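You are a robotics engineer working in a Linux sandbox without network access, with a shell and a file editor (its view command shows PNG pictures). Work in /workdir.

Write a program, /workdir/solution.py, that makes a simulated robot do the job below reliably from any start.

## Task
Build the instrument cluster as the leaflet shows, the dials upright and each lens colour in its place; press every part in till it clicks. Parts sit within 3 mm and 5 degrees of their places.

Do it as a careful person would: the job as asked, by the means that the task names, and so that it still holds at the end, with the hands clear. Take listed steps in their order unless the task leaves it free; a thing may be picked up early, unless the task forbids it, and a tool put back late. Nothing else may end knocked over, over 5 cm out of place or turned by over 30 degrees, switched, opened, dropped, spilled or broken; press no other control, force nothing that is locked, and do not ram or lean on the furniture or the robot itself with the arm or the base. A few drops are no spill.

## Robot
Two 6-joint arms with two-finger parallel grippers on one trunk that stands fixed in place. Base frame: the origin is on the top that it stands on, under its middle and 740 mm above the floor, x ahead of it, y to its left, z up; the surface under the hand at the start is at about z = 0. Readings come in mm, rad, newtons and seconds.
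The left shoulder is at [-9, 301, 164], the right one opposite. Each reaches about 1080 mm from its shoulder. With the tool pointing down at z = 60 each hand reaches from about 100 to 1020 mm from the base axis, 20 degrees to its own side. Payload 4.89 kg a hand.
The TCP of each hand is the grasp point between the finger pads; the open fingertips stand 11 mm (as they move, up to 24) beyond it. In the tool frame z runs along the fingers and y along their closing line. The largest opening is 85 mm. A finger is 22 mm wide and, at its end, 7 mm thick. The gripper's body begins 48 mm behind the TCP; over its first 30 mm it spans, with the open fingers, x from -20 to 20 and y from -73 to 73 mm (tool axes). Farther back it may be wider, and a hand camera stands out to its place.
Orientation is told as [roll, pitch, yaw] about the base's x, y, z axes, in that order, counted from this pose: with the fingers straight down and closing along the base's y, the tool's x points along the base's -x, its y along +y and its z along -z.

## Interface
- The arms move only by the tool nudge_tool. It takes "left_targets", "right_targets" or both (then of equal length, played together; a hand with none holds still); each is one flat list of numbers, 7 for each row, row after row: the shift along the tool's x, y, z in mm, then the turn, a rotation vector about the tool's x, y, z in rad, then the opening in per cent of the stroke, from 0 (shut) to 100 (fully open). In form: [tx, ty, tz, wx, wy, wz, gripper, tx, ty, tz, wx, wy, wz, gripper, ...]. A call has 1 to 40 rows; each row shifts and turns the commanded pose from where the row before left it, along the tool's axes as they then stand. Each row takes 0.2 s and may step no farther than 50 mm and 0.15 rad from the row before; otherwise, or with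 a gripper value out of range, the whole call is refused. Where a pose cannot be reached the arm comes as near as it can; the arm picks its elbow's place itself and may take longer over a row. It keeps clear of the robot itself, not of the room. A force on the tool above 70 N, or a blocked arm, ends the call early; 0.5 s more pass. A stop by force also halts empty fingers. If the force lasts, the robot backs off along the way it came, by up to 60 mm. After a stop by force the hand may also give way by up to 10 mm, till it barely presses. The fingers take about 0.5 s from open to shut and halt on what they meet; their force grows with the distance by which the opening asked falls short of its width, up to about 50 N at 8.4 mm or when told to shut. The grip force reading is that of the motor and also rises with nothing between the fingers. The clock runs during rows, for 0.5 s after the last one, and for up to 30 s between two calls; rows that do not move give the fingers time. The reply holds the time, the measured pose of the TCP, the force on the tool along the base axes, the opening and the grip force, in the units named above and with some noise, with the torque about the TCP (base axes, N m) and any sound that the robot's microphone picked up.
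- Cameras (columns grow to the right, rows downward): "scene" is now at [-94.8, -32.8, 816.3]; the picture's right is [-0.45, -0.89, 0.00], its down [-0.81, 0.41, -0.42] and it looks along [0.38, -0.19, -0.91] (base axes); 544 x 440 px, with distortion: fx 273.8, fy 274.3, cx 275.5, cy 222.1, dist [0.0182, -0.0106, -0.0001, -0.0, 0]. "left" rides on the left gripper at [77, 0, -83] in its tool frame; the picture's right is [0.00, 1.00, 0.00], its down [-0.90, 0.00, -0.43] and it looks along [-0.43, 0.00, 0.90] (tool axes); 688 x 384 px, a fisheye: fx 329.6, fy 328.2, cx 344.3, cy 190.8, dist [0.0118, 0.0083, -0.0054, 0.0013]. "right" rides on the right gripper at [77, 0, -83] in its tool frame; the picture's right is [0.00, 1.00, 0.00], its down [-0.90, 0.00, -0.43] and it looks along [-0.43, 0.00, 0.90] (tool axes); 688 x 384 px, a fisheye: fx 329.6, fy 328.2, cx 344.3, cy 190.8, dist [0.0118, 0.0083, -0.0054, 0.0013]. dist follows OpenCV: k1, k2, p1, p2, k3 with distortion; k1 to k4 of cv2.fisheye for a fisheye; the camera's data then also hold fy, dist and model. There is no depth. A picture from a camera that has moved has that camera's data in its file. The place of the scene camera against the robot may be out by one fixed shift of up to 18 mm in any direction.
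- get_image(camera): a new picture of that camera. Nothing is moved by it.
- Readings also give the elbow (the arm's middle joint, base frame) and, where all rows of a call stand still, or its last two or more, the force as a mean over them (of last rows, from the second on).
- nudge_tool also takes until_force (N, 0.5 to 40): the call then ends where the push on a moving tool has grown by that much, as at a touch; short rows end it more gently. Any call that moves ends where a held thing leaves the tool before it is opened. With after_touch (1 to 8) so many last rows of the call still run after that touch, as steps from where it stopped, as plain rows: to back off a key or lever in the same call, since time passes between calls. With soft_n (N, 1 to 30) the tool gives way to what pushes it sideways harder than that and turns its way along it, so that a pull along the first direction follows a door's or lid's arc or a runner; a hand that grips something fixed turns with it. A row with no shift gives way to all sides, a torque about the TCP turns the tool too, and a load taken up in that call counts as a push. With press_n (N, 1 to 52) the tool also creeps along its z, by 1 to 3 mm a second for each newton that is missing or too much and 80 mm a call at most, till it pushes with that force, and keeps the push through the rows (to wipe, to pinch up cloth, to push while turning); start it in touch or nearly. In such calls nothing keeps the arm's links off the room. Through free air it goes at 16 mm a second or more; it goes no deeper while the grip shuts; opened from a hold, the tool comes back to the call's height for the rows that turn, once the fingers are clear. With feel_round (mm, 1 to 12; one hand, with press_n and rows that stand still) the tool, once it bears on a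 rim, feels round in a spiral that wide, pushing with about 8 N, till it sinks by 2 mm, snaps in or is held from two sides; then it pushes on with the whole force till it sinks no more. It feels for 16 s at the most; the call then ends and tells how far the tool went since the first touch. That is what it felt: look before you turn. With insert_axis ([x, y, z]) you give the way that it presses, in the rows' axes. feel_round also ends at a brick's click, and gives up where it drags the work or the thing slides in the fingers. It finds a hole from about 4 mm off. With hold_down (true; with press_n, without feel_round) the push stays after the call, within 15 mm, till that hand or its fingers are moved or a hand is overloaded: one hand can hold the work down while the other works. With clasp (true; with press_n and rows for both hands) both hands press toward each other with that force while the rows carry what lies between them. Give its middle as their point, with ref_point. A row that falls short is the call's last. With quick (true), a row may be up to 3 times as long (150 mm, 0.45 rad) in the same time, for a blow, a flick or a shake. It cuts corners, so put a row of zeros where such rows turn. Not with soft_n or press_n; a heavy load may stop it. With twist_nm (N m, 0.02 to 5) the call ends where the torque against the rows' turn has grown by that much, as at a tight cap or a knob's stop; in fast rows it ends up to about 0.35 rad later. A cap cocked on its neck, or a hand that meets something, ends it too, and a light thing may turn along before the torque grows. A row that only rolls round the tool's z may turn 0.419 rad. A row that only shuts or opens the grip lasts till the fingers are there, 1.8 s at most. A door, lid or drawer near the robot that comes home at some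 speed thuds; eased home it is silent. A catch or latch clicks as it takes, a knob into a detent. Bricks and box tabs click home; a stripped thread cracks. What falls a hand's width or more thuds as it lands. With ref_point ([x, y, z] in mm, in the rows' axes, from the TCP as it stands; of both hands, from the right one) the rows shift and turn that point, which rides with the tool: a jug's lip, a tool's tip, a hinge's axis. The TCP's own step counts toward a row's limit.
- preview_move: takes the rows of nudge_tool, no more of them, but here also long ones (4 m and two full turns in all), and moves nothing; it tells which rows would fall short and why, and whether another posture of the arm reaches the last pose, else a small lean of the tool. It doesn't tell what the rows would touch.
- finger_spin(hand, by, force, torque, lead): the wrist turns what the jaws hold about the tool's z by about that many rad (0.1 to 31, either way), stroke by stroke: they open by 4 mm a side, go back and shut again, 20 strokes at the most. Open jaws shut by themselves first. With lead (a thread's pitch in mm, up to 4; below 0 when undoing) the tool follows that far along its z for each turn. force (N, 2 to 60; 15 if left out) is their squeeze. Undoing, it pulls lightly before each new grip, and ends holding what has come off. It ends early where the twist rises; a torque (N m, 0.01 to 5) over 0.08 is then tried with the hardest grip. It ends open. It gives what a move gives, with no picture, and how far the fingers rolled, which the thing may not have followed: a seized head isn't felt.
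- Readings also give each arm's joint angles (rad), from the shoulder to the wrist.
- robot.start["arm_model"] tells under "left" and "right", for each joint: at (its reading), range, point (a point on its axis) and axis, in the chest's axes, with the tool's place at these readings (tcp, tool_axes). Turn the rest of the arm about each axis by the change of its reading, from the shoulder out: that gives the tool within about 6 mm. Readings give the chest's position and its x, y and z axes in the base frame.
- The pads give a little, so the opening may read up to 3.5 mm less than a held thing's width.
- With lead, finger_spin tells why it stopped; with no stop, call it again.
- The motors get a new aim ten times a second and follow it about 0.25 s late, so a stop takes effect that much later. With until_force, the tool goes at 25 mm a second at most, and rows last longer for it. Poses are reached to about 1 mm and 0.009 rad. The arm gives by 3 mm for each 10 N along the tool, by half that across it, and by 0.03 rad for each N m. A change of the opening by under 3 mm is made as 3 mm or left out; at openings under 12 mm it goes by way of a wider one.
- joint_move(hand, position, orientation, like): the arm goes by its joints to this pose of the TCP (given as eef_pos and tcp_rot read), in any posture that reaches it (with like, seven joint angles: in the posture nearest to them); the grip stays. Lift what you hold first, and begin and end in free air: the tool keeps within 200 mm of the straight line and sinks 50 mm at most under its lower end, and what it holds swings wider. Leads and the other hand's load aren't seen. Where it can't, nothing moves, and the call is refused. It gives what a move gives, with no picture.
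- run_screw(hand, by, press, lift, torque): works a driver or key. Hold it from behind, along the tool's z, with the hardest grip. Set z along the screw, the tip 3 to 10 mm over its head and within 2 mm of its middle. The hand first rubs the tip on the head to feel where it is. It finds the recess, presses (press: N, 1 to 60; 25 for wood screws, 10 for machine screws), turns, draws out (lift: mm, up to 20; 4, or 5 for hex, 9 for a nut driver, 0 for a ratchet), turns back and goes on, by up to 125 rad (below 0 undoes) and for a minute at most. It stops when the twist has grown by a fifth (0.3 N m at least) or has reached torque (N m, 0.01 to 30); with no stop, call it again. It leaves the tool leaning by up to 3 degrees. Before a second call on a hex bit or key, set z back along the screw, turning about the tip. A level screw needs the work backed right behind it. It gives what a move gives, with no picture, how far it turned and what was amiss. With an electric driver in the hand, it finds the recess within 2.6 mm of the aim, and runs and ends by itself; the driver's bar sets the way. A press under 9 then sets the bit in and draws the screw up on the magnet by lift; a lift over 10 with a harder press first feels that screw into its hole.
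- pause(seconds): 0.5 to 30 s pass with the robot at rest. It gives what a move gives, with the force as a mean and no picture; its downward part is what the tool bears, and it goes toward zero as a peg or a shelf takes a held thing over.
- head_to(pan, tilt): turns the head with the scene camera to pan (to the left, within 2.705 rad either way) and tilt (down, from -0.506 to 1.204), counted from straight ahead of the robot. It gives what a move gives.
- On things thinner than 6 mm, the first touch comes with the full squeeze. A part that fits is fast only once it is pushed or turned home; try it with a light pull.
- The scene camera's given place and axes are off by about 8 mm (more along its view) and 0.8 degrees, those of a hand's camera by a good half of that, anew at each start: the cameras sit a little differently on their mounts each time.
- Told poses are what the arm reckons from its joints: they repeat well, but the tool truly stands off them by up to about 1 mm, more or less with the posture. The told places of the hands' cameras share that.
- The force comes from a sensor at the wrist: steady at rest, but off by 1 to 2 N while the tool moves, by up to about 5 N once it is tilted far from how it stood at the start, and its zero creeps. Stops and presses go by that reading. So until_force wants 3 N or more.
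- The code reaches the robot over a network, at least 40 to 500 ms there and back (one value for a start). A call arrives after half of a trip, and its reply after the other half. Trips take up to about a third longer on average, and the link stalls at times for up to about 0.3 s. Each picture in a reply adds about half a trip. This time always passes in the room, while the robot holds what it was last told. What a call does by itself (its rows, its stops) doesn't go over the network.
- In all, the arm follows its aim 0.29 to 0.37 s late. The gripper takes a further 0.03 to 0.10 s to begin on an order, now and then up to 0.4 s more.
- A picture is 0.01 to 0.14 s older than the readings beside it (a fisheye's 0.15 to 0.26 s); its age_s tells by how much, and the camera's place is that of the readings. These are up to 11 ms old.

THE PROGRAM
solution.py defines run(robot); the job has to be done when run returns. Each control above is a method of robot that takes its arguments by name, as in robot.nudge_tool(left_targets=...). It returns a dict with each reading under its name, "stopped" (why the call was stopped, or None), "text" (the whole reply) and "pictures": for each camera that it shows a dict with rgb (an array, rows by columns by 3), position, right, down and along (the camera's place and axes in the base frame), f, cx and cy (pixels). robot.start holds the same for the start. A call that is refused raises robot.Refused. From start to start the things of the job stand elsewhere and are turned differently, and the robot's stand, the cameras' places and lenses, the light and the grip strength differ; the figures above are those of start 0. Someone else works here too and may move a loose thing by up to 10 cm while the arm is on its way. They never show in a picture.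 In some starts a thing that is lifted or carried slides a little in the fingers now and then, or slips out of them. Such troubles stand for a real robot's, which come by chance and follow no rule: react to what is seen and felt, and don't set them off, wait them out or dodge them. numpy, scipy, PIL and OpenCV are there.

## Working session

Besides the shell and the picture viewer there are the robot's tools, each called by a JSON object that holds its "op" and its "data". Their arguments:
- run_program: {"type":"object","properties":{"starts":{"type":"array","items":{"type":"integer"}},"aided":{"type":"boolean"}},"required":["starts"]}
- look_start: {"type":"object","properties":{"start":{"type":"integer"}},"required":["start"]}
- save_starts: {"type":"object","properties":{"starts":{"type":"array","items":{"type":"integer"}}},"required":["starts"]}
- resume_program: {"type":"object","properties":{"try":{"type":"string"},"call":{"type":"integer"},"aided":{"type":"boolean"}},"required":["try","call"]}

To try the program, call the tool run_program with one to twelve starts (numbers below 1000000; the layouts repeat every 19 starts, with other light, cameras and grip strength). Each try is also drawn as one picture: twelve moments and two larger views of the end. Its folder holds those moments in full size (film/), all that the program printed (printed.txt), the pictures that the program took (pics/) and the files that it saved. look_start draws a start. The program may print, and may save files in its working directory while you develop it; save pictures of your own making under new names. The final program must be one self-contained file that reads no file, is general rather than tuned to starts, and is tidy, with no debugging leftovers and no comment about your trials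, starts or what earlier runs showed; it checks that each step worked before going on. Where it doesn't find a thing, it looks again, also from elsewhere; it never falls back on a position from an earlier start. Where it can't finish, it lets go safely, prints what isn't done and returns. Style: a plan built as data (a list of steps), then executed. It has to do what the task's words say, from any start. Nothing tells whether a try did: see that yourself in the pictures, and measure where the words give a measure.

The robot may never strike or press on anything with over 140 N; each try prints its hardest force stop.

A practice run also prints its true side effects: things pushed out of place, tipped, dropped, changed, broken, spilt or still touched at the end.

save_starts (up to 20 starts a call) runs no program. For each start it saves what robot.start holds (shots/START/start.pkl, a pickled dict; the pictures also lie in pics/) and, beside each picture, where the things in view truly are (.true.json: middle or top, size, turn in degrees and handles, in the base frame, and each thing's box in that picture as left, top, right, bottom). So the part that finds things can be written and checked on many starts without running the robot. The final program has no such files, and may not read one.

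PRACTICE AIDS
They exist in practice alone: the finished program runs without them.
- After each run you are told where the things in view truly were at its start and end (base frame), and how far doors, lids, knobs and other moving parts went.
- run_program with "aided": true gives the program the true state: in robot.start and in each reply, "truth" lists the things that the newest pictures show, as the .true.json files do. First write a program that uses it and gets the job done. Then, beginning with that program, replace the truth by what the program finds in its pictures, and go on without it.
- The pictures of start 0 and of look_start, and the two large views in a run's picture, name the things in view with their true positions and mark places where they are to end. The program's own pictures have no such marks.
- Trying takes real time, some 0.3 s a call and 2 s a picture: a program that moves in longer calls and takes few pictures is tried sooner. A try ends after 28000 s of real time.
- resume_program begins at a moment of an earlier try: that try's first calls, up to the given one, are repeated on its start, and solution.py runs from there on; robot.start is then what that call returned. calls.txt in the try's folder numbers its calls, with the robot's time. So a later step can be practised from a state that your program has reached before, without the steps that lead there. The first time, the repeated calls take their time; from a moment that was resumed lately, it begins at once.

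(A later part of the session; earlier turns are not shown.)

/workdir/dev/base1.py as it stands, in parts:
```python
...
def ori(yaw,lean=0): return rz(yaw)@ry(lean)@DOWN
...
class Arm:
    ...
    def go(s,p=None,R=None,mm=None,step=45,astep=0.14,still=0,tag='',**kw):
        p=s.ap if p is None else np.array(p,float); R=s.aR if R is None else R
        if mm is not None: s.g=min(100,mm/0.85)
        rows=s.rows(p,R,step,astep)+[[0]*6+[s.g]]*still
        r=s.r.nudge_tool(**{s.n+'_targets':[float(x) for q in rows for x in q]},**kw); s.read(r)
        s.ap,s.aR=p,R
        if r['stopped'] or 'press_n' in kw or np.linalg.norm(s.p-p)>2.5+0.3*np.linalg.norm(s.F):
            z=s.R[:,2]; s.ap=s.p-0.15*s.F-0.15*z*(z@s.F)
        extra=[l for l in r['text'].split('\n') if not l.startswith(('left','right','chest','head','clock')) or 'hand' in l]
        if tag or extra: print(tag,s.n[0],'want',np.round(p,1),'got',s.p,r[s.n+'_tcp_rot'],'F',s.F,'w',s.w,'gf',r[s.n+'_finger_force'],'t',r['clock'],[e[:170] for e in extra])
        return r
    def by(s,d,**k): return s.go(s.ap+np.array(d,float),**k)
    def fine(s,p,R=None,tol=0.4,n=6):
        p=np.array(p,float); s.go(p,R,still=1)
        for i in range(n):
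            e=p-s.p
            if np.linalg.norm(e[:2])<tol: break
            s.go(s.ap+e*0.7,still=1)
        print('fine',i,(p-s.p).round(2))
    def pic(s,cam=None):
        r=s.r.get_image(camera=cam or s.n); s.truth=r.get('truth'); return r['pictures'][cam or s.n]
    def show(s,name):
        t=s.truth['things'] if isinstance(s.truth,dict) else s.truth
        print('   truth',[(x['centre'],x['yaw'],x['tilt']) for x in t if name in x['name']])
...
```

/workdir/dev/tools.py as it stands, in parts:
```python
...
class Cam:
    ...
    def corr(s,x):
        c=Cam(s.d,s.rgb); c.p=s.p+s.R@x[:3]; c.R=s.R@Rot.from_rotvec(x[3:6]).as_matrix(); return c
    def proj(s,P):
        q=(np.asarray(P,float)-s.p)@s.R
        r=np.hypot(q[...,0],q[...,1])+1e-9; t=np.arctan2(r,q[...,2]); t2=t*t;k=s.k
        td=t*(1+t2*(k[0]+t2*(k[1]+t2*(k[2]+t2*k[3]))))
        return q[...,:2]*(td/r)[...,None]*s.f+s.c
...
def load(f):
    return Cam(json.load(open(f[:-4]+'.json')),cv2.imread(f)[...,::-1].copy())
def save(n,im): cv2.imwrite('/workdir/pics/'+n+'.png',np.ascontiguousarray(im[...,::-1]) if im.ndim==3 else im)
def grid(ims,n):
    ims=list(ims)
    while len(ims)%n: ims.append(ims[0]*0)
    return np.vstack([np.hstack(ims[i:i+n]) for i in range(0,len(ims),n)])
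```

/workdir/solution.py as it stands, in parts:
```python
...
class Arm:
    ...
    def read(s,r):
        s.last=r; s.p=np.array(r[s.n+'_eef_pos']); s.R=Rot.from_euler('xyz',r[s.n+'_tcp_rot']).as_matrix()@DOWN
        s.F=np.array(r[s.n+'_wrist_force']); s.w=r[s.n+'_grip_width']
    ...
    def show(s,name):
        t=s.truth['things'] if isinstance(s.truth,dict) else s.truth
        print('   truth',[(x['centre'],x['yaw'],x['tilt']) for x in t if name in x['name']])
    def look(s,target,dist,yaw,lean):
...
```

View /workdir/pics/a.png

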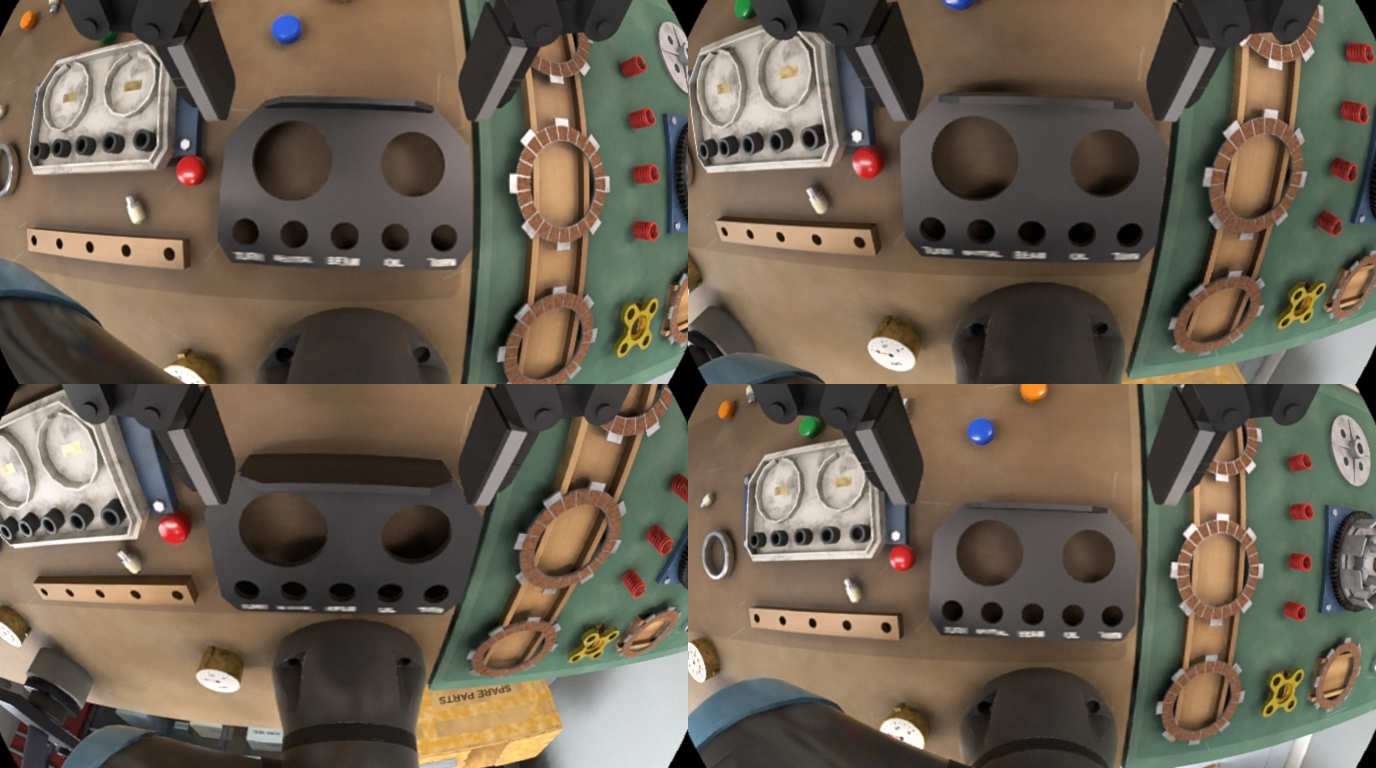

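```bash
cd /workdir/dev
cat > m5.py <<'EOF'
from tools import *
import pickle,sys
from scipy.ndimage import map_coordinates,gaussian_filter1d
cs=[load(f) for f in sorted(glob.glob('/workdir/runs/007*/pics/*right.png'))[1:13]]
def circle(c,n):
    a=np.arange(n)*2*np.pi/n; N=np.c_[np.cos(a),np.sin(a)]; return np.tile(c,(n,1)).astype(float),N
def poly(V,ns,closed=True):
    P=[];N=[]
    for i,n in enumerate(ns):
        if n==0: continue
        a,b=np.array(V[i],float),np.array(V[(i+1)%len(V)],float); t=(b-a)/np.linalg.norm(b-a)
        s=np.linspace(0.15,0.85,n)[:,None]; P.append(a+s*(b-a)); N.append(np.tile([t[1],-t[0]],(n,1)))
    return np.vstack(P),np.vstack(N)
D=dict(x=288.1,y=-206.5,yaw=0.,hu=50.,hn=52.,hv=84.,cf=19.,cn=9.,z0=10.,z1=24.,lo=3.5,z2=29.,su=-31.2,sp=32.3,sr=7.7,sz0=15.,sz1=27.5,hr=5.,pu=41.,pv=101.,bu=34.1,bv=94.5,br=3.7,bz=13.,cu=16.2,cl=35.2,cr=-42.1,cw=9.,ch=4.,bias=0.)
keys=list(D)
def model(d):
    M=[]
    hu,hn,hv,cf,cn=d['hu'],d['hn'],d['hv'],d['cf'],d['cn']
    V=[(hu,-hv+cf),(hu,hv-cf),(hu-cf,hv),(-hn+cn,hv),(-hn,hv-cn),(-hn,-hv+cn),(-hn+cn,-hv),(hu-cf,-hv)]
    M.append((*poly(V,[20,5,12,3,24,3,12,5]),[(0,d['z0']),(0,d['z1']),(-d['lo'],d['z2'])],'b',1))
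    for i in range(5):
        M.append((*circle((d['su'],d['sp']*(i-2)),16),[(d['sr'],d['sz0']),(d['sr'],d['sz1'])],'g',-1))
    pu,pv=d['pu'],d['pv']
    M.append((*poly([(pu,-pv),(pu,-hv),(pu,hv),(pu,pv),(-pu,pv),(-pu,hv),(-pu,-hv),(-pu,-pv)],[3,0,3,10,3,0,3,10]),[(0,0),(0,d['z0'])],'blue',1))
    for a in(-1,1):
        for b in(-1,1): M.append((*circle((a*d['bu'],b*d['bv']),8),[(d['br'],d['z0']),(d['br'],d['bz'])],'g',1))
    for v in (d['cl'],d['cr']):
        u,w,h=d['cu'],d['cw'],d['ch']
        M.append((*poly([(u+h,v-w),(u+h,v+w),(u-h,v+w),(u-h,v-w)],[4,2,4,2]),[(0,d['sz0']+0.3)],'blue',-1))
    return M
def sil(c,d,M):
    R=Rot.from_euler('z',d['yaw']).as_matrix()[:2,:2]; out=[];Ts=[]
    for P,N,prof,ch,sg in M:
        P=P@R.T+[d['x'],d['y']]; N=N@R.T; pr=np.array(prof)
        a=((P-c.p[:2])*N).sum(1)[:,None]+pr[:,0]; k=np.argmax(np.arctan2(a,c.p[2]-pr[:,1]),1)
        out.append(np.c_[P+N*pr[k,0:1],pr[k,1]]); Ts.append(np.c_[-N[:,1],N[:,0],0*N[:,0]])
    return np.vstack(out),np.vstack(Ts)
def measure(c,d,M,span):
    P,T=sil(c,d,M); uv=c.proj(P); t=c.proj(P+T*0.1)-uv; t/=np.linalg.norm(t,axis=1)[:,None]; n=np.c_[-t[:,1],t[:,0]]
    im=c.rgb.astype('f4'); s=np.arange(-span-2,span+2.01,0.25)
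    ch=np.concatenate([[m[3]]*len(m[0]) for m in M]); sg=np.concatenate([[m[4]]*len(m[0]) for m in M])
    prof=0
    for w in(-1,0,1):
        q=(uv[:,None]+w*t[:,None]+s[None,:,None]*n[:,None]).astype('f4'); prof=prof+cv2.remap(im,q[...,0],q[...,1],cv2.INTER_CUBIC)/3
    W={'b':(0.2,0.3,0.5),'g':(0.34,0.33,0.33),'blue':(-1,0,1)}
    f=(prof*np.array([W[k] for k in ch])[:,None]).sum(2)*sg[:,None]
    g=-gaussian_filter1d(f,2.5,axis=1,order=1)*4; g=g[:,8:-8]; s=s[8:-8]; k=g.argmax(1); ok=(k>0)&(k<len(s)-1)&(g.max(1)>8)
    k=k.clip(1,len(s)-2); i=np.arange(len(k)); a,b,e=g[i,k-1],g[i,k],g[i,k+1]; off=s[k]+0.25*0.5*(a-e)/np.minimum(a-2*b+e,-1e-6)
    ok&=(uv[:,0]>5)&(uv[:,0]<683)&(uv[:,1]>5)&(uv[:,1]<379)&~((uv[:,1]>243)&(abs(uv[:,0]-344)>105))
    return uv+off[:,None]*n,n,ok,sg*(ch!='blue')
mode=sys.argv[1]
def cor(c,x):
    k=c.corr(x); k.f=c.f*(1+x[6]); k.c=c.c+x[7:9]; return k
x=np.zeros(9); d=dict(D)
for it,span in enumerate((12,8,5,3,3,2,2)):
    M=model(d); obs=[measure(cor(c,x),d,M,span) for c in cs]
    free=keys[:3] if it<2 else keys
    def f(v):
        e=dict(d); e.update(zip(free,v[9:])); M=model(e); r=[]
        for c,(o,n,ok,sg) in zip(cs,obs):
            k=cor(c,v[:9]); r.append((((k.proj(sil(k,e,M)[0])-o)*n).sum(1)+sg*e['bias'])[ok])
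        return np.concatenate(r+[v[6:9]*np.array([1e2,.1,.1])*(1000 if mode=='a' or it<3 else 1),[(e[k]-D[k])*0.2 for k in free]])
    r=least_squares(f,np.r_[x,[d[k] for k in free]],loss='cauchy',f_scale=span/6,x_scale='jac',max_nfev=12); x=r.x[:9]; d.update(zip(free,r.x[9:]))
    print(it,len(r.fun),np.median(abs(r.fun)).round(3),x.round(4))
print({k:round(float(v),2) for k,v in d.items()},d['yaw'])
pickle.dump((x,d),open('cal7.pkl','wb'))
ims=[]
for j in (0,2,5,11):
    c=cor(cs[j],x); im=cv2.resize(c.rgb,None,fx=2,fy=2,interpolation=cv2.INTER_CUBIC)
    for p in c.proj(sil(c,d,model(d))[0]): cv2.circle(im,tuple((p*2+0.5).round().astype(int)),1,(255,0,0),-1)
    ims.append(im[20:680,260:1120][::-1,::-1])
save('a',grid(ims,2))
EOF
python3 m5.py b;python3 m5.py a
```

```text
0 2708 1.307 [ 8.6630e-01 -4.7064e+00  3.0899e+00 -2.0000e-03  5.8000e-03 -1.6000e-03
  0.0000e+00 -0.0000e+00  0.0000e+00]
1 2791 0.672 [ 8.9460e-01 -4.8656e+00  3.4821e+00 -2.2000e-03  5.9000e-03  8.0000e-04
  0.0000e+00 -0.0000e+00  0.0000e+00]
2 2566 0.277 [ 8.8980e-01 -4.8359e+00  3.5133e+00 -2.2000e-03  5.9000e-03  9.0000e-04
  0.0000e+00 -1.0000e-04  1.0000e-04]
3 2733 0.198 [ 7.8540e-01 -4.8226e+00  3.8561e+00  6.0000e-04  3.9000e-03  0.0000e+00
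 -3.8000e-03 -8.1570e-01 -7.7810e-01]
4 2743 0.197 [ 7.8320e-01 -4.8147e+00  3.8343e+00 -2.0000e-04  4.3000e-03  2.0000e-04
 -3.5000e-03 -6.9180e-01 -5.0790e-01]
5 2675 0.188 [ 7.9360e-01 -4.8113e+00  3.8030e+00  1.9000e-03  3.9000e-03  2.0000e-04
 -3.9000e-03 -7.8970e-01 -1.1914e+00]
6 2665 0.185 [ 7.9170e-01 -4.8134e+00  3.7959e+00  2.3000e-03  3.9000e-03  2.0000e-04
 -4.1000e-03 -7.8510e-01 -1.3409e+00]
{'x': 286.5, 'y': -206.07, 'yaw': -0.0, 'hu': 54.33, 'hn': 52.2, 'hv': 82.47, 'cf': 26.15, 'cn': 9.23, 'z0': 9.47, 'z1': 21.49, 'lo': 3.8, 'z2': 24.65, 'su': -31.16, 'sp': 32.24, 'sr': 8.07, 'sz0': 15.55, 'sz1': 27.22, 'hr': 5.0, 'pu': 42.08, 'pv': 102.3, 'bu': 34.43, 'bv': 94.9, 'br': 3.0, 'bz': 13.57, 'cu': 16.11, 'cl': 35.11, 'cr': -42.26, 'cw': 9.01, 'ch': 3.94, 'bias': 0.35} -0.0022575884786359963
0 2708 1.307 [ 8.6630e-01 -4.7064e+00  3.0899e+00 -2.0000e-03  5.8000e-03 -1.6000e-03
  0.0000e+00 -0.0000e+00  0.0000e+00]
1 2791 0.672 [ 8.9460e-01 -4.8656e+00  3.4821e+00 -2.2000e-03  5.9000e-03  8.0000e-04
  0.0000e+00 -0.0000e+00  0.0000e+00]
2 2566 0.277 [ 8.8980e-01 -4.8359e+00  3.5133e+00 -2.2000e-03  5.9000e-03  9.0000e-04
  0.0000e+00 -1.0000e-04  1.0000e-04]
3 2733 0.197 [ 7.9060e-01 -4.8022e+00  3.7504e+00 -1.8000e-03  6.3000e-03 -1.0000e-04
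 -0.0000e+00 -0.0000e+00  0.0000e+00]
4 2743 0.197 [ 7.9190e-01 -4.7994e+00  3.7384e+00 -1.8000e-03  6.3000e-03  0.0000e+00
 -0.0000e+00 -0.0000e+00  0.0000e+00]
5 2676 0.186 [ 7.9970e-01 -4.7831e+00  3.6965e+00 -1.8000e-03  6.3000e-03  1.0000e-04
 -0.0000e+00 -0.0000e+00 -0.0000e+00]
6 2662 0.184 [ 8.0040e-01 -4.7818e+00  3.6727e+00 -1.7000e-03  6.3000e-03  2.0000e-04
 -0.0000e+00 -0.0000e+00 -0.0000e+00]
{'x': 286.49, 'y': -206.08, 'yaw': -0.0, 'hu': 54.16, 'hn': 52.01, 'hv': 82.17, 'cf': 26.06, 'cn': 9.22, 'z0': 9.39, 'z1': 21.46, 'lo': 3.93, 'z2': 24.69, 'su': -31.04, 'sp': 32.12, 'sr': 8.04, 'sz0': 15.54, 'sz1': 27.17, 'hr': 5.0, 'pu': 41.94, 'pv': 101.93, 'bu': 34.3, 'bv': 94.55, 'br': 3.02, 'bz': 13.45, 'cu': 16.07, 'cl': 34.98, 'cr': -42.11, 'cw': 8.98, 'ch': 3.93, 'bias': 0.33} -0.0022442275174248466
```

View /workdir/pics/a.png

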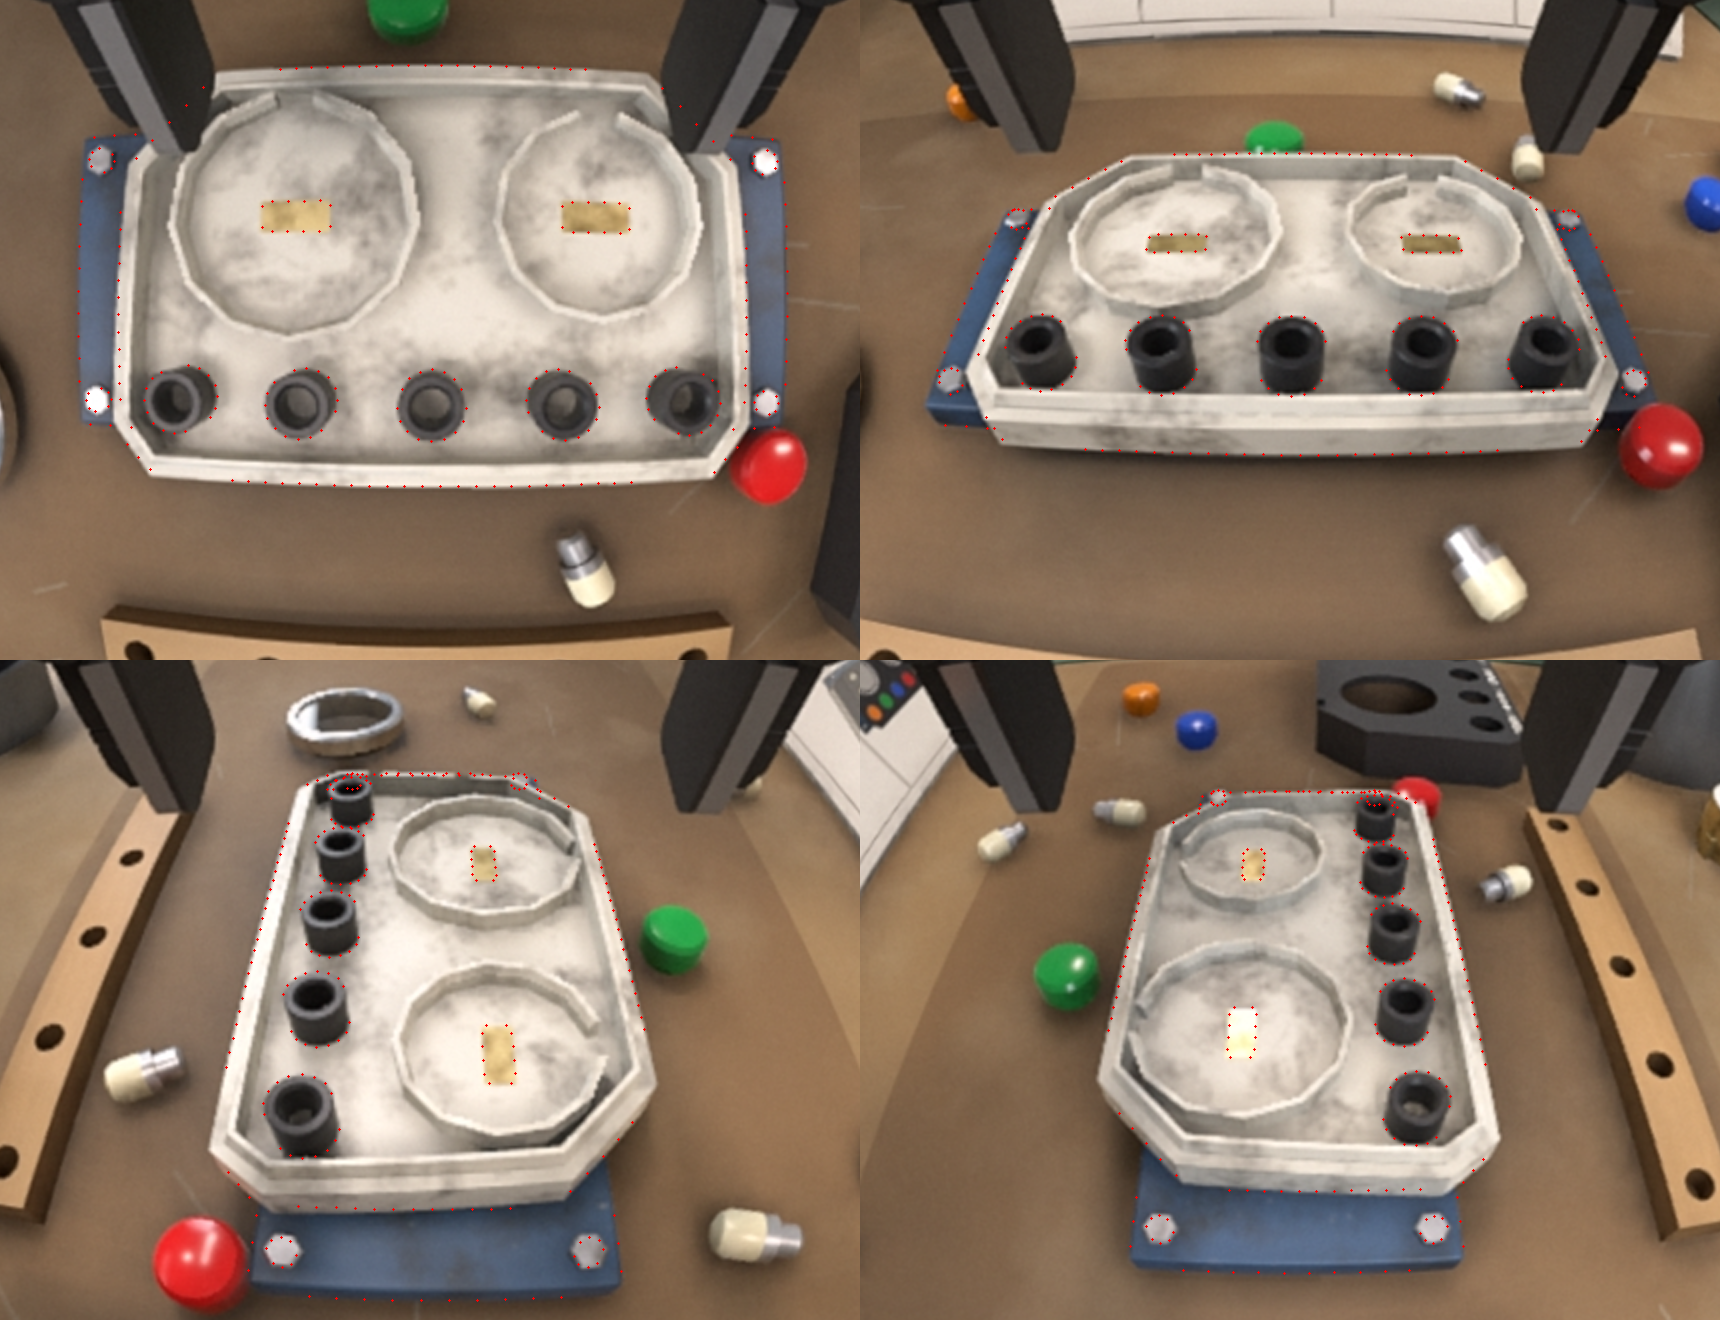

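```bash
cd /workdir
sed -i "s/if not l.startswith(('left','right','chest','head','clock')) or 'hand' in l/if not l.startswith(('left','right','chest','head','clock','hardest','stops so')) or 'hand' in l/" dev/base1.py
cat dev/base1.py - > solution.py <<'EOF'
H=np.array([287.9,-205.0,0])
def thing(A,name,near):
    t=A.truth['things'] if isinstance(A.truth,dict) else A.truth
    return min([x for x in t if name in x['name']],key=lambda x:np.linalg.norm(np.array(x['centre'][:2])-near[:2]))
def run(robot):
    L=Arm(robot,'left'); A=Arm(robot,'right')
    L.go([400,250,330])
    A.go([400,-300,330]); A.go([330,-100,150],mm=30)
    A.go([310,-22,80],ori(np.radians(-65)),still=2); A.pic()
    A.fine([310,-22,26]); A.go(mm=0,still=2,tag='grip'); A.by([0,0,60],still=2,tag='lift'); A.pic(); A.show('bulb')
    d=np.radians(50)
    S=np.array([330,10,0.])
    A.go(S+[0,0,60],ori(d)); A.go(S+[0,0,22],step=5,until_force=4,tag='down'); A.go(mm=26,still=1); A.by([0,0,50],still=2); A.pic()
    b=thing(A,'bulb',S); print(b); d=np.radians(b['yaw']); e=np.array([np.cos(d),np.sin(d),0]); c=np.array(b['centre'])
    R=ori(d,np.radians(55)); C1=np.array([-11,0,24.1])
    p=c+4*e+[0,0,-5]-R@C1
    A.go(p+[0,0,30],R,still=2); A.pic()
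    A.fine(p); A.pic(); A.go(mm=0,still=2,tag='grip2')
    cT=A.R.T@(c-A.p); eT=A.R.T@e; print(cT,eT)
    A.by([0,0,90],still=2); A.pic(); A.show('bulb')
    sock=H+[-31,0,27.]
    R=ori(np.radians(50)+np.pi-2*np.pi,-np.radians(35)); print(R@eT)
    A.go([330,-100,150],ori(-0.5,0.2))
    p=sock+[0,0,12]-R@cT
    A.go(p+[0,0,60],R); A.fine(p+[0,0,4]); A.pic(); A.show('bulb')
    A.go(p+[0,0,-10],step=1.5,until_force=6,tag='insert'); print('depth',p[2]-A.p[2]); A.pic(); A.show('bulb')
    A.go(still=10,press_n=25,insert_axis=list(A.aR.T@[0,0,-1.]),tag='press'); print('depth',p[2]-A.p[2]); A.pic(); A.show('bulb')
    A.go(A.p,mm=20,still=2,tag='open'); A.by([0,0,40],still=2); A.pic(); A.show('bulb')
    A.go(sock+[0,0,60],ori(0),mm=0,still=2); A.pic()
    A.go(sock+[0,0,35],step=3,until_force=5,tag='touch')
    for f in (15,30,45): A.go(still=6,press_n=f,tag='press%d'%f)
    A.go(A.p+[0,0,50],still=2,mm=60); A.pic(); A.show('bulb')
EOF
```

```text
(no output)
```

{"op": "run_program", "data": {"starts": [31], "aided": true}}

```text
start 31: the program ran to its end; ended at 74 s after 46 calls; force stops 0; side effects: none; picture: runs/008_start31/film.png
truly, at the start (base frame, mm): warning bulb middle [419.0, -279.0, 6.0], turned 51.0 degrees; warning bulb middle [367.0, -298.0, 6.0], turned 165.0 degrees; warning bulb middle [310.0, -22.0, 6.0], turned -65.0 degrees; warning bulb middle [206.0, -249.0, 6.0], turned -153.0 degrees; warning bulb middle [429.0, -94.0, 6.0], turned 19.0 degrees; speedometer middle [106.0, 25.0, 13.0], turned 146.0 degrees; fuel gauge middle [67.0, -290.0, 13.0], turned -77.0 degrees; cluster cover middle [223.0, -415.0, 20.0], turned -92.0 degrees; large bezel middle [243.0, -47.0, 7.0], turned -73.0 degrees; small bezel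 middle [376.0, 108.0, 7.0], turned 109.0 degrees; orange lens middle [418.0, -51.0, 8.0], turned -120.0 degrees; green lens middle [365.0, -198.0, 8.0], turned -30.0 degrees; blue lens middle [341.0, -372.0, 8.0], turned -98.0 degrees; red lens middle [235.0, -303.0, 8.0], turned -91.0 degrees; orange lens middle [379.0, -415.0, 8.0], turned -42.0 degrees; pressure plate middle [376.0, -807.0, 10.0], turned -90.0 degrees
truly, at the end (base frame, mm): warning bulb middle [419.0, -279.0, 6.0], turned 51.0 degrees; warning bulb middle [367.0, -298.0, 6.0], turned 165.0 degrees; warning bulb middle [381.0, -26.0, 6.0], turned -124.0 degrees; warning bulb middle [206.0, -249.0, 6.0], turned -153.0 degrees; warning bulb middle [429.0, -94.0, 6.0], turned 19.0 degrees; speedometer middle [106.0, 25.0, 13.0], turned 146.0 degrees; fuel gauge middle [67.0, -290.0, 13.0], turned -77.0 degrees; cluster cover middle [223.0, -416.0, 20.0], turned -92.0 degrees; large bezel middle [243.0, -47.0, 7.0], turned -73.0 degrees; small bezel middle [376.0, 108.0, 7.0], turned 109.0 degrees; orange lens middle [418.0, -51.0, 8.0], turned -120.0 degrees; green lens middle [365.0, -198.0, 8.0], turned -30.0 degrees; blue lens middle [341.0, -372.0, 8.0], turned -98.0 degrees; red lens middle [235.0, -303.0, 8.0], turned -91.0 degrees; orange lens middle [379.0, -415.0, 8.0], turned -42.0 degrees; leaflet middle [580.0, -223.0, 133.0], turned -89.0 degrees
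 r want [371.2 -40.8  42.1] got [370.9 -40.4  41.8] [0.003, 0.96, -2.163] F [-1.6  2.7 -1.2] w 0.0 gf 37.5 t 39.8 []
[-19.2413715    0.23733477  34.93885079] [-0.57351957  0.0012493  -0.81919091]
   truth [([419.0, -279.0, 6.0], 51.0, 90), ([367.0, -298.0, 6.0], 165.0, 90), ([381.0, -26.0, 6.0], -124.0, 90), ([206.0, -249.0, 6.0], -153.0, 90), ([429.0, -94.0, 6.0], 19.0, 90)]
[ 1.00129390e-03 -7.50274040e-04  9.99999217e-01]
fine 0 [ 0.13 -0.22 -0.32]
   truth [([419.0, -279.0, 6.0], 51.0, 90), ([367.0, -298.0, 6.0], 165.0, 90), ([381.0, -26.0, 6.0], -124.0, 90), ([206.0, -249.0, 6.0], -153.0, 90), ([429.0, -94.0, 6.0], 19.0, 90)]
insert r want [ 279.7 -177.4   46.6] got [ 279.7 -176.9   48.8] [0.003, -0.613, -2.269] F [ 1.9 -1.4 -1.3] w 0.0 gf 37.6 t 52.8 ["stopped in row 10 (right hand): the force on the tool changed by as much as was asked; the commanded pose now lies on the row's line, as far along as the tool got"]
depth 7.783833756072916
   truth [([419.0, -279.0, 6.0], 51.0, 90), ([367.0, -298.0, 6.0], 165.0, 90), ([381.0, -26.0, 6.0], -124.0, 90), ([206.0, -249.0, 6.0], -153.0, 90), ([429.0, -94.0, 6.0], 19.0, 90)]
press r want [ 279.5 -176.6   49.1] got [ 279.9 -176.8   48.6] [0.002, -0.623, -2.267] F [-2.2 -5.1 23.4] w 0.0 gf 37.8 t 55.8 []
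depth 7.983833756072912
   truth [([419.0, -279.0, 6.0], 51.0, 90), ([367.0, -298.0, 6.0], 165.0, 90), ([381.0, -26.0, 6.0], -124.0, 90), ([206.0, -249.0, 6.0], -153.0, 90), ([429.0, -94.0, 6.0], 19.0, 90)]
open r want [ 279.9 -176.8   48.6] got [ 280.5 -176.8   47.6] [0.002, -0.614, -2.274] F [ 3.4 -0.9  1.3] w 20.0 gf 0.1 t 57.2 []
   truth [([419.0, -279.0, 6.0], 51.0, 90), ([367.0, -298.0, 6.0], 165.0, 90), ([381.0, -26.0, 6.0], -124.0, 90), ([206.0, -249.0, 6.0], -153.0, 90), ([429.0, -94.0, 6.0], 19.0, 90)]
touch r want [ 256.9 -205.    62. ] got [ 257.4 -204.6   60. ] [0.0, -0.002, -0.002] F [ 0.5  0.1 -0.9] w 0.0 gf 37.7 t 65.7 []
press15 r want [ 256.9 -205.    62. ] got [ 257.5 -204.6   51.9] [0.002, -0.002, -0.002] F [-3.5  0.7 14. ] w 0.0 gf 37.7 t 67.8 []
press30 r want [ 258.  -204.7   47.7] got [ 257.5 -204.6   51.9] [0.002, -0.002, -0.002] F [-7.4 -0.7 29.4] w 0.0 gf 37.0 t 69.9 []
press45 r want [ 258.6 -204.5   43.1] got [ 257.5 -204.5   51.8] [0.002, -0.002, -0.002] F [-11.7  -2.6  44.8] w 0.0 gf 37.5 t 72.0 []
   truth [([419.0, -279.0, 6.0], 51.0, 90), ([367.0, -298.0, 6.0], 165.0, 90), ([381.0, -26.0, 6.0], -124.0, 90), ([206.0, -249.0, 6.0], -153.0, 90), ([429.0, -94.0, 6.0], 19.0, 90)]
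```

```bash
cd /workdir; cat > dev/sheet.py <<'EOF'
import sys,glob,cv2,numpy as np
run=sorted(glob.glob('/workdir/runs/'+sys.argv[1]+'*'))[-1]
f=[x for x in sorted(glob.glob(run+'/pics/*.png')) if '/000_' not in x]
sel=eval('f'+sys.argv[2]) if sys.argv[2][0]=='[' else [f[int(i)] for i in sys.argv[2].split(',')]
crop=len(sys.argv)>3
ims=[]
for x in sel:
    im=cv2.imread(x)
    im=cv2.resize(im,(688,384)) if 'scene' in x else im[::-1,::-1]
    if crop: im=cv2.resize(im[20:250,200:490],None,fx=1.4,fy=1.4,interpolation=cv2.INTER_CUBIC)
    im=np.ascontiguousarray(im); cv2.putText(im,x.split('/')[-1][:-4]+' #%d'%f.index(x),(3,im.shape[0]-6),0,0.5,(0,255,255),1); ims.append(im)
n=4 if crop else 2
while len(ims)%n: ims.append(ims[0]*0)
cv2.imwrite('/workdir/pics/a.png',np.vstack([np.hstack(ims[i:i+n]) for i in range(0,len(ims),n)])); print(len(f))
EOF
python3 dev/sheet.py 008 '[:]' c
```

```text
12
```

View /workdir/pics/a.png

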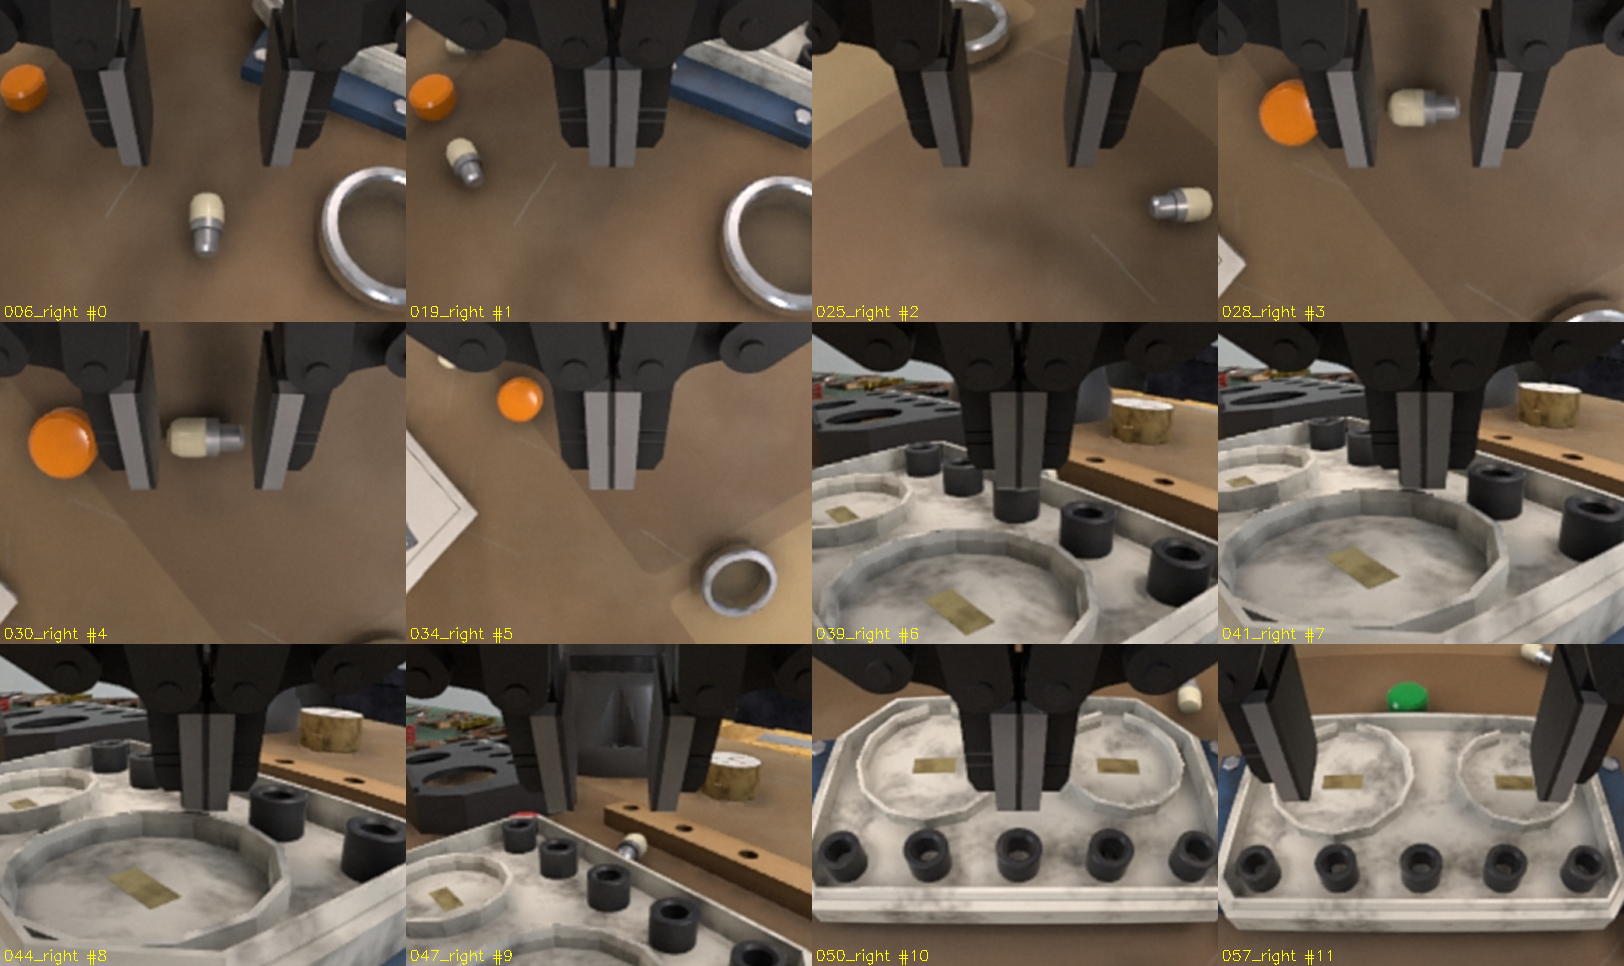

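```bash
cd /workdir; head -12 runs/008*/printed.txt | cut -c1-330; head -16 runs/008*/calls.txt
```

```text
fine 5 [-0.6 -0.4 -0.4]
grip r want [310.  -22.3  26.1] got [310.5 -21.6  26.4] [0.0, 0.0, -1.135] F [ 0.8  0.7 -1.5] w 0.0 gf 37.0 t 20.0 []
lift r want [310.  -22.3  86.1] got [310.2 -21.7  86.3] [0.0, 0.0, -1.135] F [-0.2  1.  -2.6] w 0.0 gf 37.6 t 21.5 []
   truth [([419.0, -279.0, 6.0], 51.0, 90), ([367.0, -298.0, 6.0], 165.0, 90), ([381.0, -26.0, 6.0], -124.0, 90), ([206.0, -249.0, 6.0], -153.0, 90), ([429.0, -94.0, 6.0], 19.0, 90)]
down r want [330.  10.  22.] got [330.5  10.8  23.8] [-0.003, 0.002, 0.871] F [0.7 0.8 0.1] w 0.0 gf 37.6 t 27.8 ["stopped in row 8 (right hand): the force on the tool changed by as much as was asked; the commanded pose now lies on the row's line, as far along as the tool got"]
{'name': 'warning bulb', 'centre': [381.0, -26.0, 6.0], 'size': [12.0, 12.0, 24.0], 'yaw': -124.0, 'tilt': 90, 'foot_top_z': [0.0, 13.0]}
 r want [371.3 -40.5  23.8] got [371.  -40.3  41.9] [0.003, 0.96, -2.163] F [-1.7  2.6 -0.7] w 26.0 gf 0.0 t 38.2 ['the right forearm leant on something, up to 54 N', 'stopped in row 2 (right hand): the arm was blocked (forearm on something outside); the commanded pose is now the measured one']
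fine 0 [  0.25  -0.15 -18.07]
grip2 r want [371.2 -40.8  42.1] got [370.9 -40.4  41.8] [0.003, 0.96, -2.163] F [-1.6  2.7 -1.2] w 0.0 gf 37.5 t 39.8 []
[-19.2413715    0.23733477  34.93885079] [-0.57351957  0.0012493  -0.81919091]
   truth [([419.0, -279.0, 6.0], 51.0, 90), ([367.0, -298.0, 6.0], 165.0, 90), ([381.0, -26.0, 6.0], -124.0, 90), ([206.0, -249.0, 6.0], -153.0, 90), ([429.0, -94.0, 6.0], 19.0, 90)]
[ 1.00129390e-03 -7.50274040e-04  9.99999217e-01]
1 2.5 s nudge_tool
2 5.5 s nudge_tool
3 7.7 s nudge_tool
4 10.5 s nudge_tool
5 10.6 s get_image
6 11.9 s nudge_tool
7 13.0 s nudge_tool
8 14.1 s nudge_tool
9 15.2 s nudge_tool
10 16.3 s nudge_tool
11 17.4 s nudge_tool
12 18.5 s nudge_tool
13 20.0 s nudge_tool
14 21.5 s nudge_tool
15 21.5 s get_image
16 25.2 s nudge_tool
```

```bash
cd /workdir
python3 - <<'EOF'
s=open('solution.py').read()
s=s.replace("""    A.go([400,-300,330]); A.go([330,-100,150],mm=30)
    A.go([310,-22,80],ori(np.radians(-65)),still=2); A.pic()
    A.fine([310,-22,26]); A.go(mm=0,still=2,tag='grip'); A.by([0,0,60],still=2,tag='lift'); A.pic(); A.show('bulb')
""","""    A.go([400,-300,330]); A.go([330,-100,150],mm=30)
    for c,y in (([310,-22],-65),([429,-94],19)):
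        A.go(c+[80],ori(np.radians(y)),still=2,mm=30)
        A.go(c+[26]); A.go(mm=0,still=2,tag='grip'); A.by([0,0,60],still=2,tag='lift'); A.pic(); A.show('bulb')
        if A.w>5: break
""").replace("d=np.radians(b['yaw']);","").replace("S=np.array([330,10,0.])","S=np.array([310,-50,0.])").replace("d=np.radians(50)\n","d=np.radians(70)\n")
s=s.replace("""if name in x['name']])""","""if name in x['name'] and (x['centre'][2]>7 or name!='bulb')])""")
open('solution.py','w').write(s)
EOF
```

```text
(no output)
```

{"op": "run_program", "data": {"starts": [31], "aided": true}}

```text
start 31: the program ran to its end; ended at 69 s after 45 calls; force stops 0; side effects: none; picture: runs/009_start31/film.png
truly, at the start (base frame, mm): warning bulb middle [419.0, -279.0, 6.0], turned 51.0 degrees; warning bulb middle [367.0, -298.0, 6.0], turned 165.0 degrees; warning bulb middle [310.0, -22.0, 6.0], turned -65.0 degrees; warning bulb middle [206.0, -249.0, 6.0], turned -153.0 degrees; warning bulb middle [429.0, -94.0, 6.0], turned 19.0 degrees; speedometer middle [106.0, 25.0, 13.0], turned 146.0 degrees; fuel gauge middle [67.0, -290.0, 13.0], turned -77.0 degrees; cluster cover middle [223.0, -415.0, 20.0], turned -92.0 degrees; large bezel middle [243.0, -47.0, 7.0], turned -73.0 degrees; small bezel middle [376.0, 108.0, 7.0], turned 109.0 degrees; orange lens middle [418.0, -51.0, 8.0], turned -120.0 degrees; green lens middle [365.0, -198.0, 8.0], turned -30.0 degrees; blue lens middle [341.0, -372.0, 8.0], turned -98.0 degrees; red lens middle [235.0, -303.0, 8.0], turned -91.0 degrees; orange lens middle [379.0, -415.0, 8.0], turned -42.0 degrees; pressure plate middle [376.0, -807.0, 10.0], turned -90.0 degrees
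truly, at the end (base frame, mm): warning bulb middle [419.0, -279.0, 6.0], turned 51.0 degrees; warning bulb middle [367.0, -298.0, 6.0], turned 165.0 degrees; warning bulb middle [257.0, -205.0, 32.0], turned 51.0 degrees; warning bulb middle [206.0, -249.0, 6.0], turned -153.0 degrees; warning bulb middle [429.0, -94.0, 6.0], turned 19.0 degrees; speedometer middle [106.0, 25.0, 13.0], turned 146.0 degrees; fuel gauge middle [67.0, -290.0, 13.0], turned -77.0 degrees; cluster cover middle [223.0, -415.0, 20.0], turned -92.0 degrees; large bezel middle [243.0, -47.0, 7.0], turned -73.0 degrees; small bezel middle [376.0, 108.0, 7.0], turned 109.0 degrees; orange lens middle [418.0, -51.0, 8.0], turned -120.0 degrees; green lens middle [365.0, -198.0, 8.0], turned -30.0 degrees; blue lens middle [341.0, -372.0, 8.0], turned -98.0 degrees; red lens middle [235.0, -303.0, 8.0], turned -91.0 degrees; orange lens middle [379.0, -415.0, 8.0], turned -42.0 degrees; leaflet middle [580.0, -223.0, 133.0], turned -89.0 degrees
22.2  26.4] [0.002, 0.0, -1.133] F [-0.2  0.7 -0.8] w 12.1 gf 46.9 t 13.2 []
lift r want [310. -22.  86.] got [309.9 -22.4  86. ] [0.0, 0.0, -1.133] F [ 0.7  0.4 -2.4] w 12.1 gf 47.1 t 14.7 []
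   truth [([310.0, -22.0, 66.0], 39.0, 90)]
down r want [310. -50.  22.] got [310.3 -50.   26.1] [0.001, -0.002, 1.218] F [ 1.1  0.9 -0.5] w 12.1 gf 46.9 t 21.3 ["stopped in row 8 (right hand): the force on the tool changed by as much as was asked; the commanded pose now lies on the row's line, as far along as the tool got"]
{'name': 'warning bulb', 'centre': [310.0, -50.0, 6.0], 'size': [12.0, 12.0, 24.0], 'yaw': 69.0, 'tilt': 90, 'foot_top_z': [0.0, 12.0]}
fine 0 [ 0.16 -0.32  0.03]
grip2 r want [316.  -33.6  23.8] got [315.9 -33.3  23.9] [-0.007, 0.96, 1.218] F [ 2.4 -2.8 -2.6] w 12.1 gf 46.7 t 29.5 []
[-4.50646871 -0.06019653 24.77494937] [-0.573516   -0.00200388 -0.81919191]
   truth [([310.0, -50.0, 96.0], 127.0, 90)]
[-0.00148854  0.00134351  0.99999799]
fine 5 [ 0.55  0.47 -0.29]
   truth [([256.0, -206.0, 43.0], 50.0, 0)]
insert r want [ 268.5 -191.3   46.7] got [ 268.5 -191.3   55. ] [0.002, -0.613, -2.271] F [ 2.5 -1.  -1.1] w 12.1 gf 46.5 t 48.0 ["stopped in row 7 (right hand): the force on the tool changed by as much as was asked; the commanded pose now lies on the row's line, as far along as the tool got"]
depth 1.7096461613749767
   truth [([257.0, -205.0, 37.0], 50.0, 0)]
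press r want [ 268.1 -191.1   55.2] got [ 268.9 -191.2   49.7] [0.0, -0.628, -2.271] F [-1.2 -0.9 23.6] w 12.1 gf 47.0 t 51.0 ['heard: snap']
depth 7.009646161374974
   truth [([257.0, -205.0, 32.0], 50.0, 1)]
open r want [ 268.9 -191.2   49.7] got [ 269.1 -190.3   47.9] [0.002, -0.611, -2.27] F [ 2.4 -1.5 -1.7] w 20.0 gf 0.0 t 52.4 []
   truth [([257.0, -205.0, 32.0], 50.0, 0)]
touch r want [ 256.9 -205.    62. ] got [ 257.9 -204.6   67.9] [0.002, -0.004, 0.0] F [ 0.3 -0.1 -0.6] w 0.0 gf 36.9 t 60.6 ["stopped in row 9 (right hand): the force on the tool changed by as much as was asked; the commanded pose now lies on the row's line, as far along as the tool got"]
press15 r want [ 257.9 -204.6   68.1] got [ 258.  -204.6   67.6] [0.0, -0.002, 0.0] F [-4.1 -2.  14.9] w 0.0 gf 37.1 t 62.8 []
press30 r want [ 258.6 -204.3   63.1] got [ 258.2 -204.5   67.5] [-0.004, 0.0, 0.0] F [-8.1 -2.9 29.6] w 0.0 gf 36.6 t 64.8 []
press45 r want [ 259.4 -204.1   58.6] got [ 258.1 -204.4   67.4] [-0.004, 0.0, 0.0] F [-11.4  -4.7  44.4] w 0.0 gf 36.8 t 66.9 []
   truth [([257.0, -205.0, 32.0], 51.0, 0)]
```

```bash
cd /workdir; head -12 runs/009*/printed.txt | cut -c1-250; python3 dev/sheet.py 009 '[-12:]' c
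```

```text
grip r want [310. -22.  26.] got [310.2 -22.2  26.4] [0.002, 0.0, -1.133] F [-0.2  0.7 -0.8] w 12.1 gf 46.9 t 13.2 []
lift r want [310. -22.  86.] got [309.9 -22.4  86. ] [0.0, 0.0, -1.133] F [ 0.7  0.4 -2.4] w 12.1 gf 47.1 t 14.7 []
   truth [([310.0, -22.0, 66.0], 39.0, 90)]
down r want [310. -50.  22.] got [310.3 -50.   26.1] [0.001, -0.002, 1.218] F [ 1.1  0.9 -0.5] w 12.1 gf 46.9 t 21.3 ["stopped in row 8 (right hand): the force on the tool changed by as much as was asked; the commanded pose now lies on the row's line
{'name': 'warning bulb', 'centre': [310.0, -50.0, 6.0], 'size': [12.0, 12.0, 24.0], 'yaw': 69.0, 'tilt': 90, 'foot_top_z': [0.0, 12.0]}
fine 0 [ 0.16 -0.32  0.03]
grip2 r want [316.  -33.6  23.8] got [315.9 -33.3  23.9] [-0.007, 0.96, 1.218] F [ 2.4 -2.8 -2.6] w 12.1 gf 46.7 t 29.5 []
[-4.50646871 -0.06019653 24.77494937] [-0.573516   -0.00200388 -0.81919191]
   truth [([310.0, -50.0, 96.0], 127.0, 90)]
[-0.00148854  0.00134351  0.99999799]
fine 5 [ 0.55  0.47 -0.29]
   truth [([256.0, -206.0, 43.0], 50.0, 0)]
11
```

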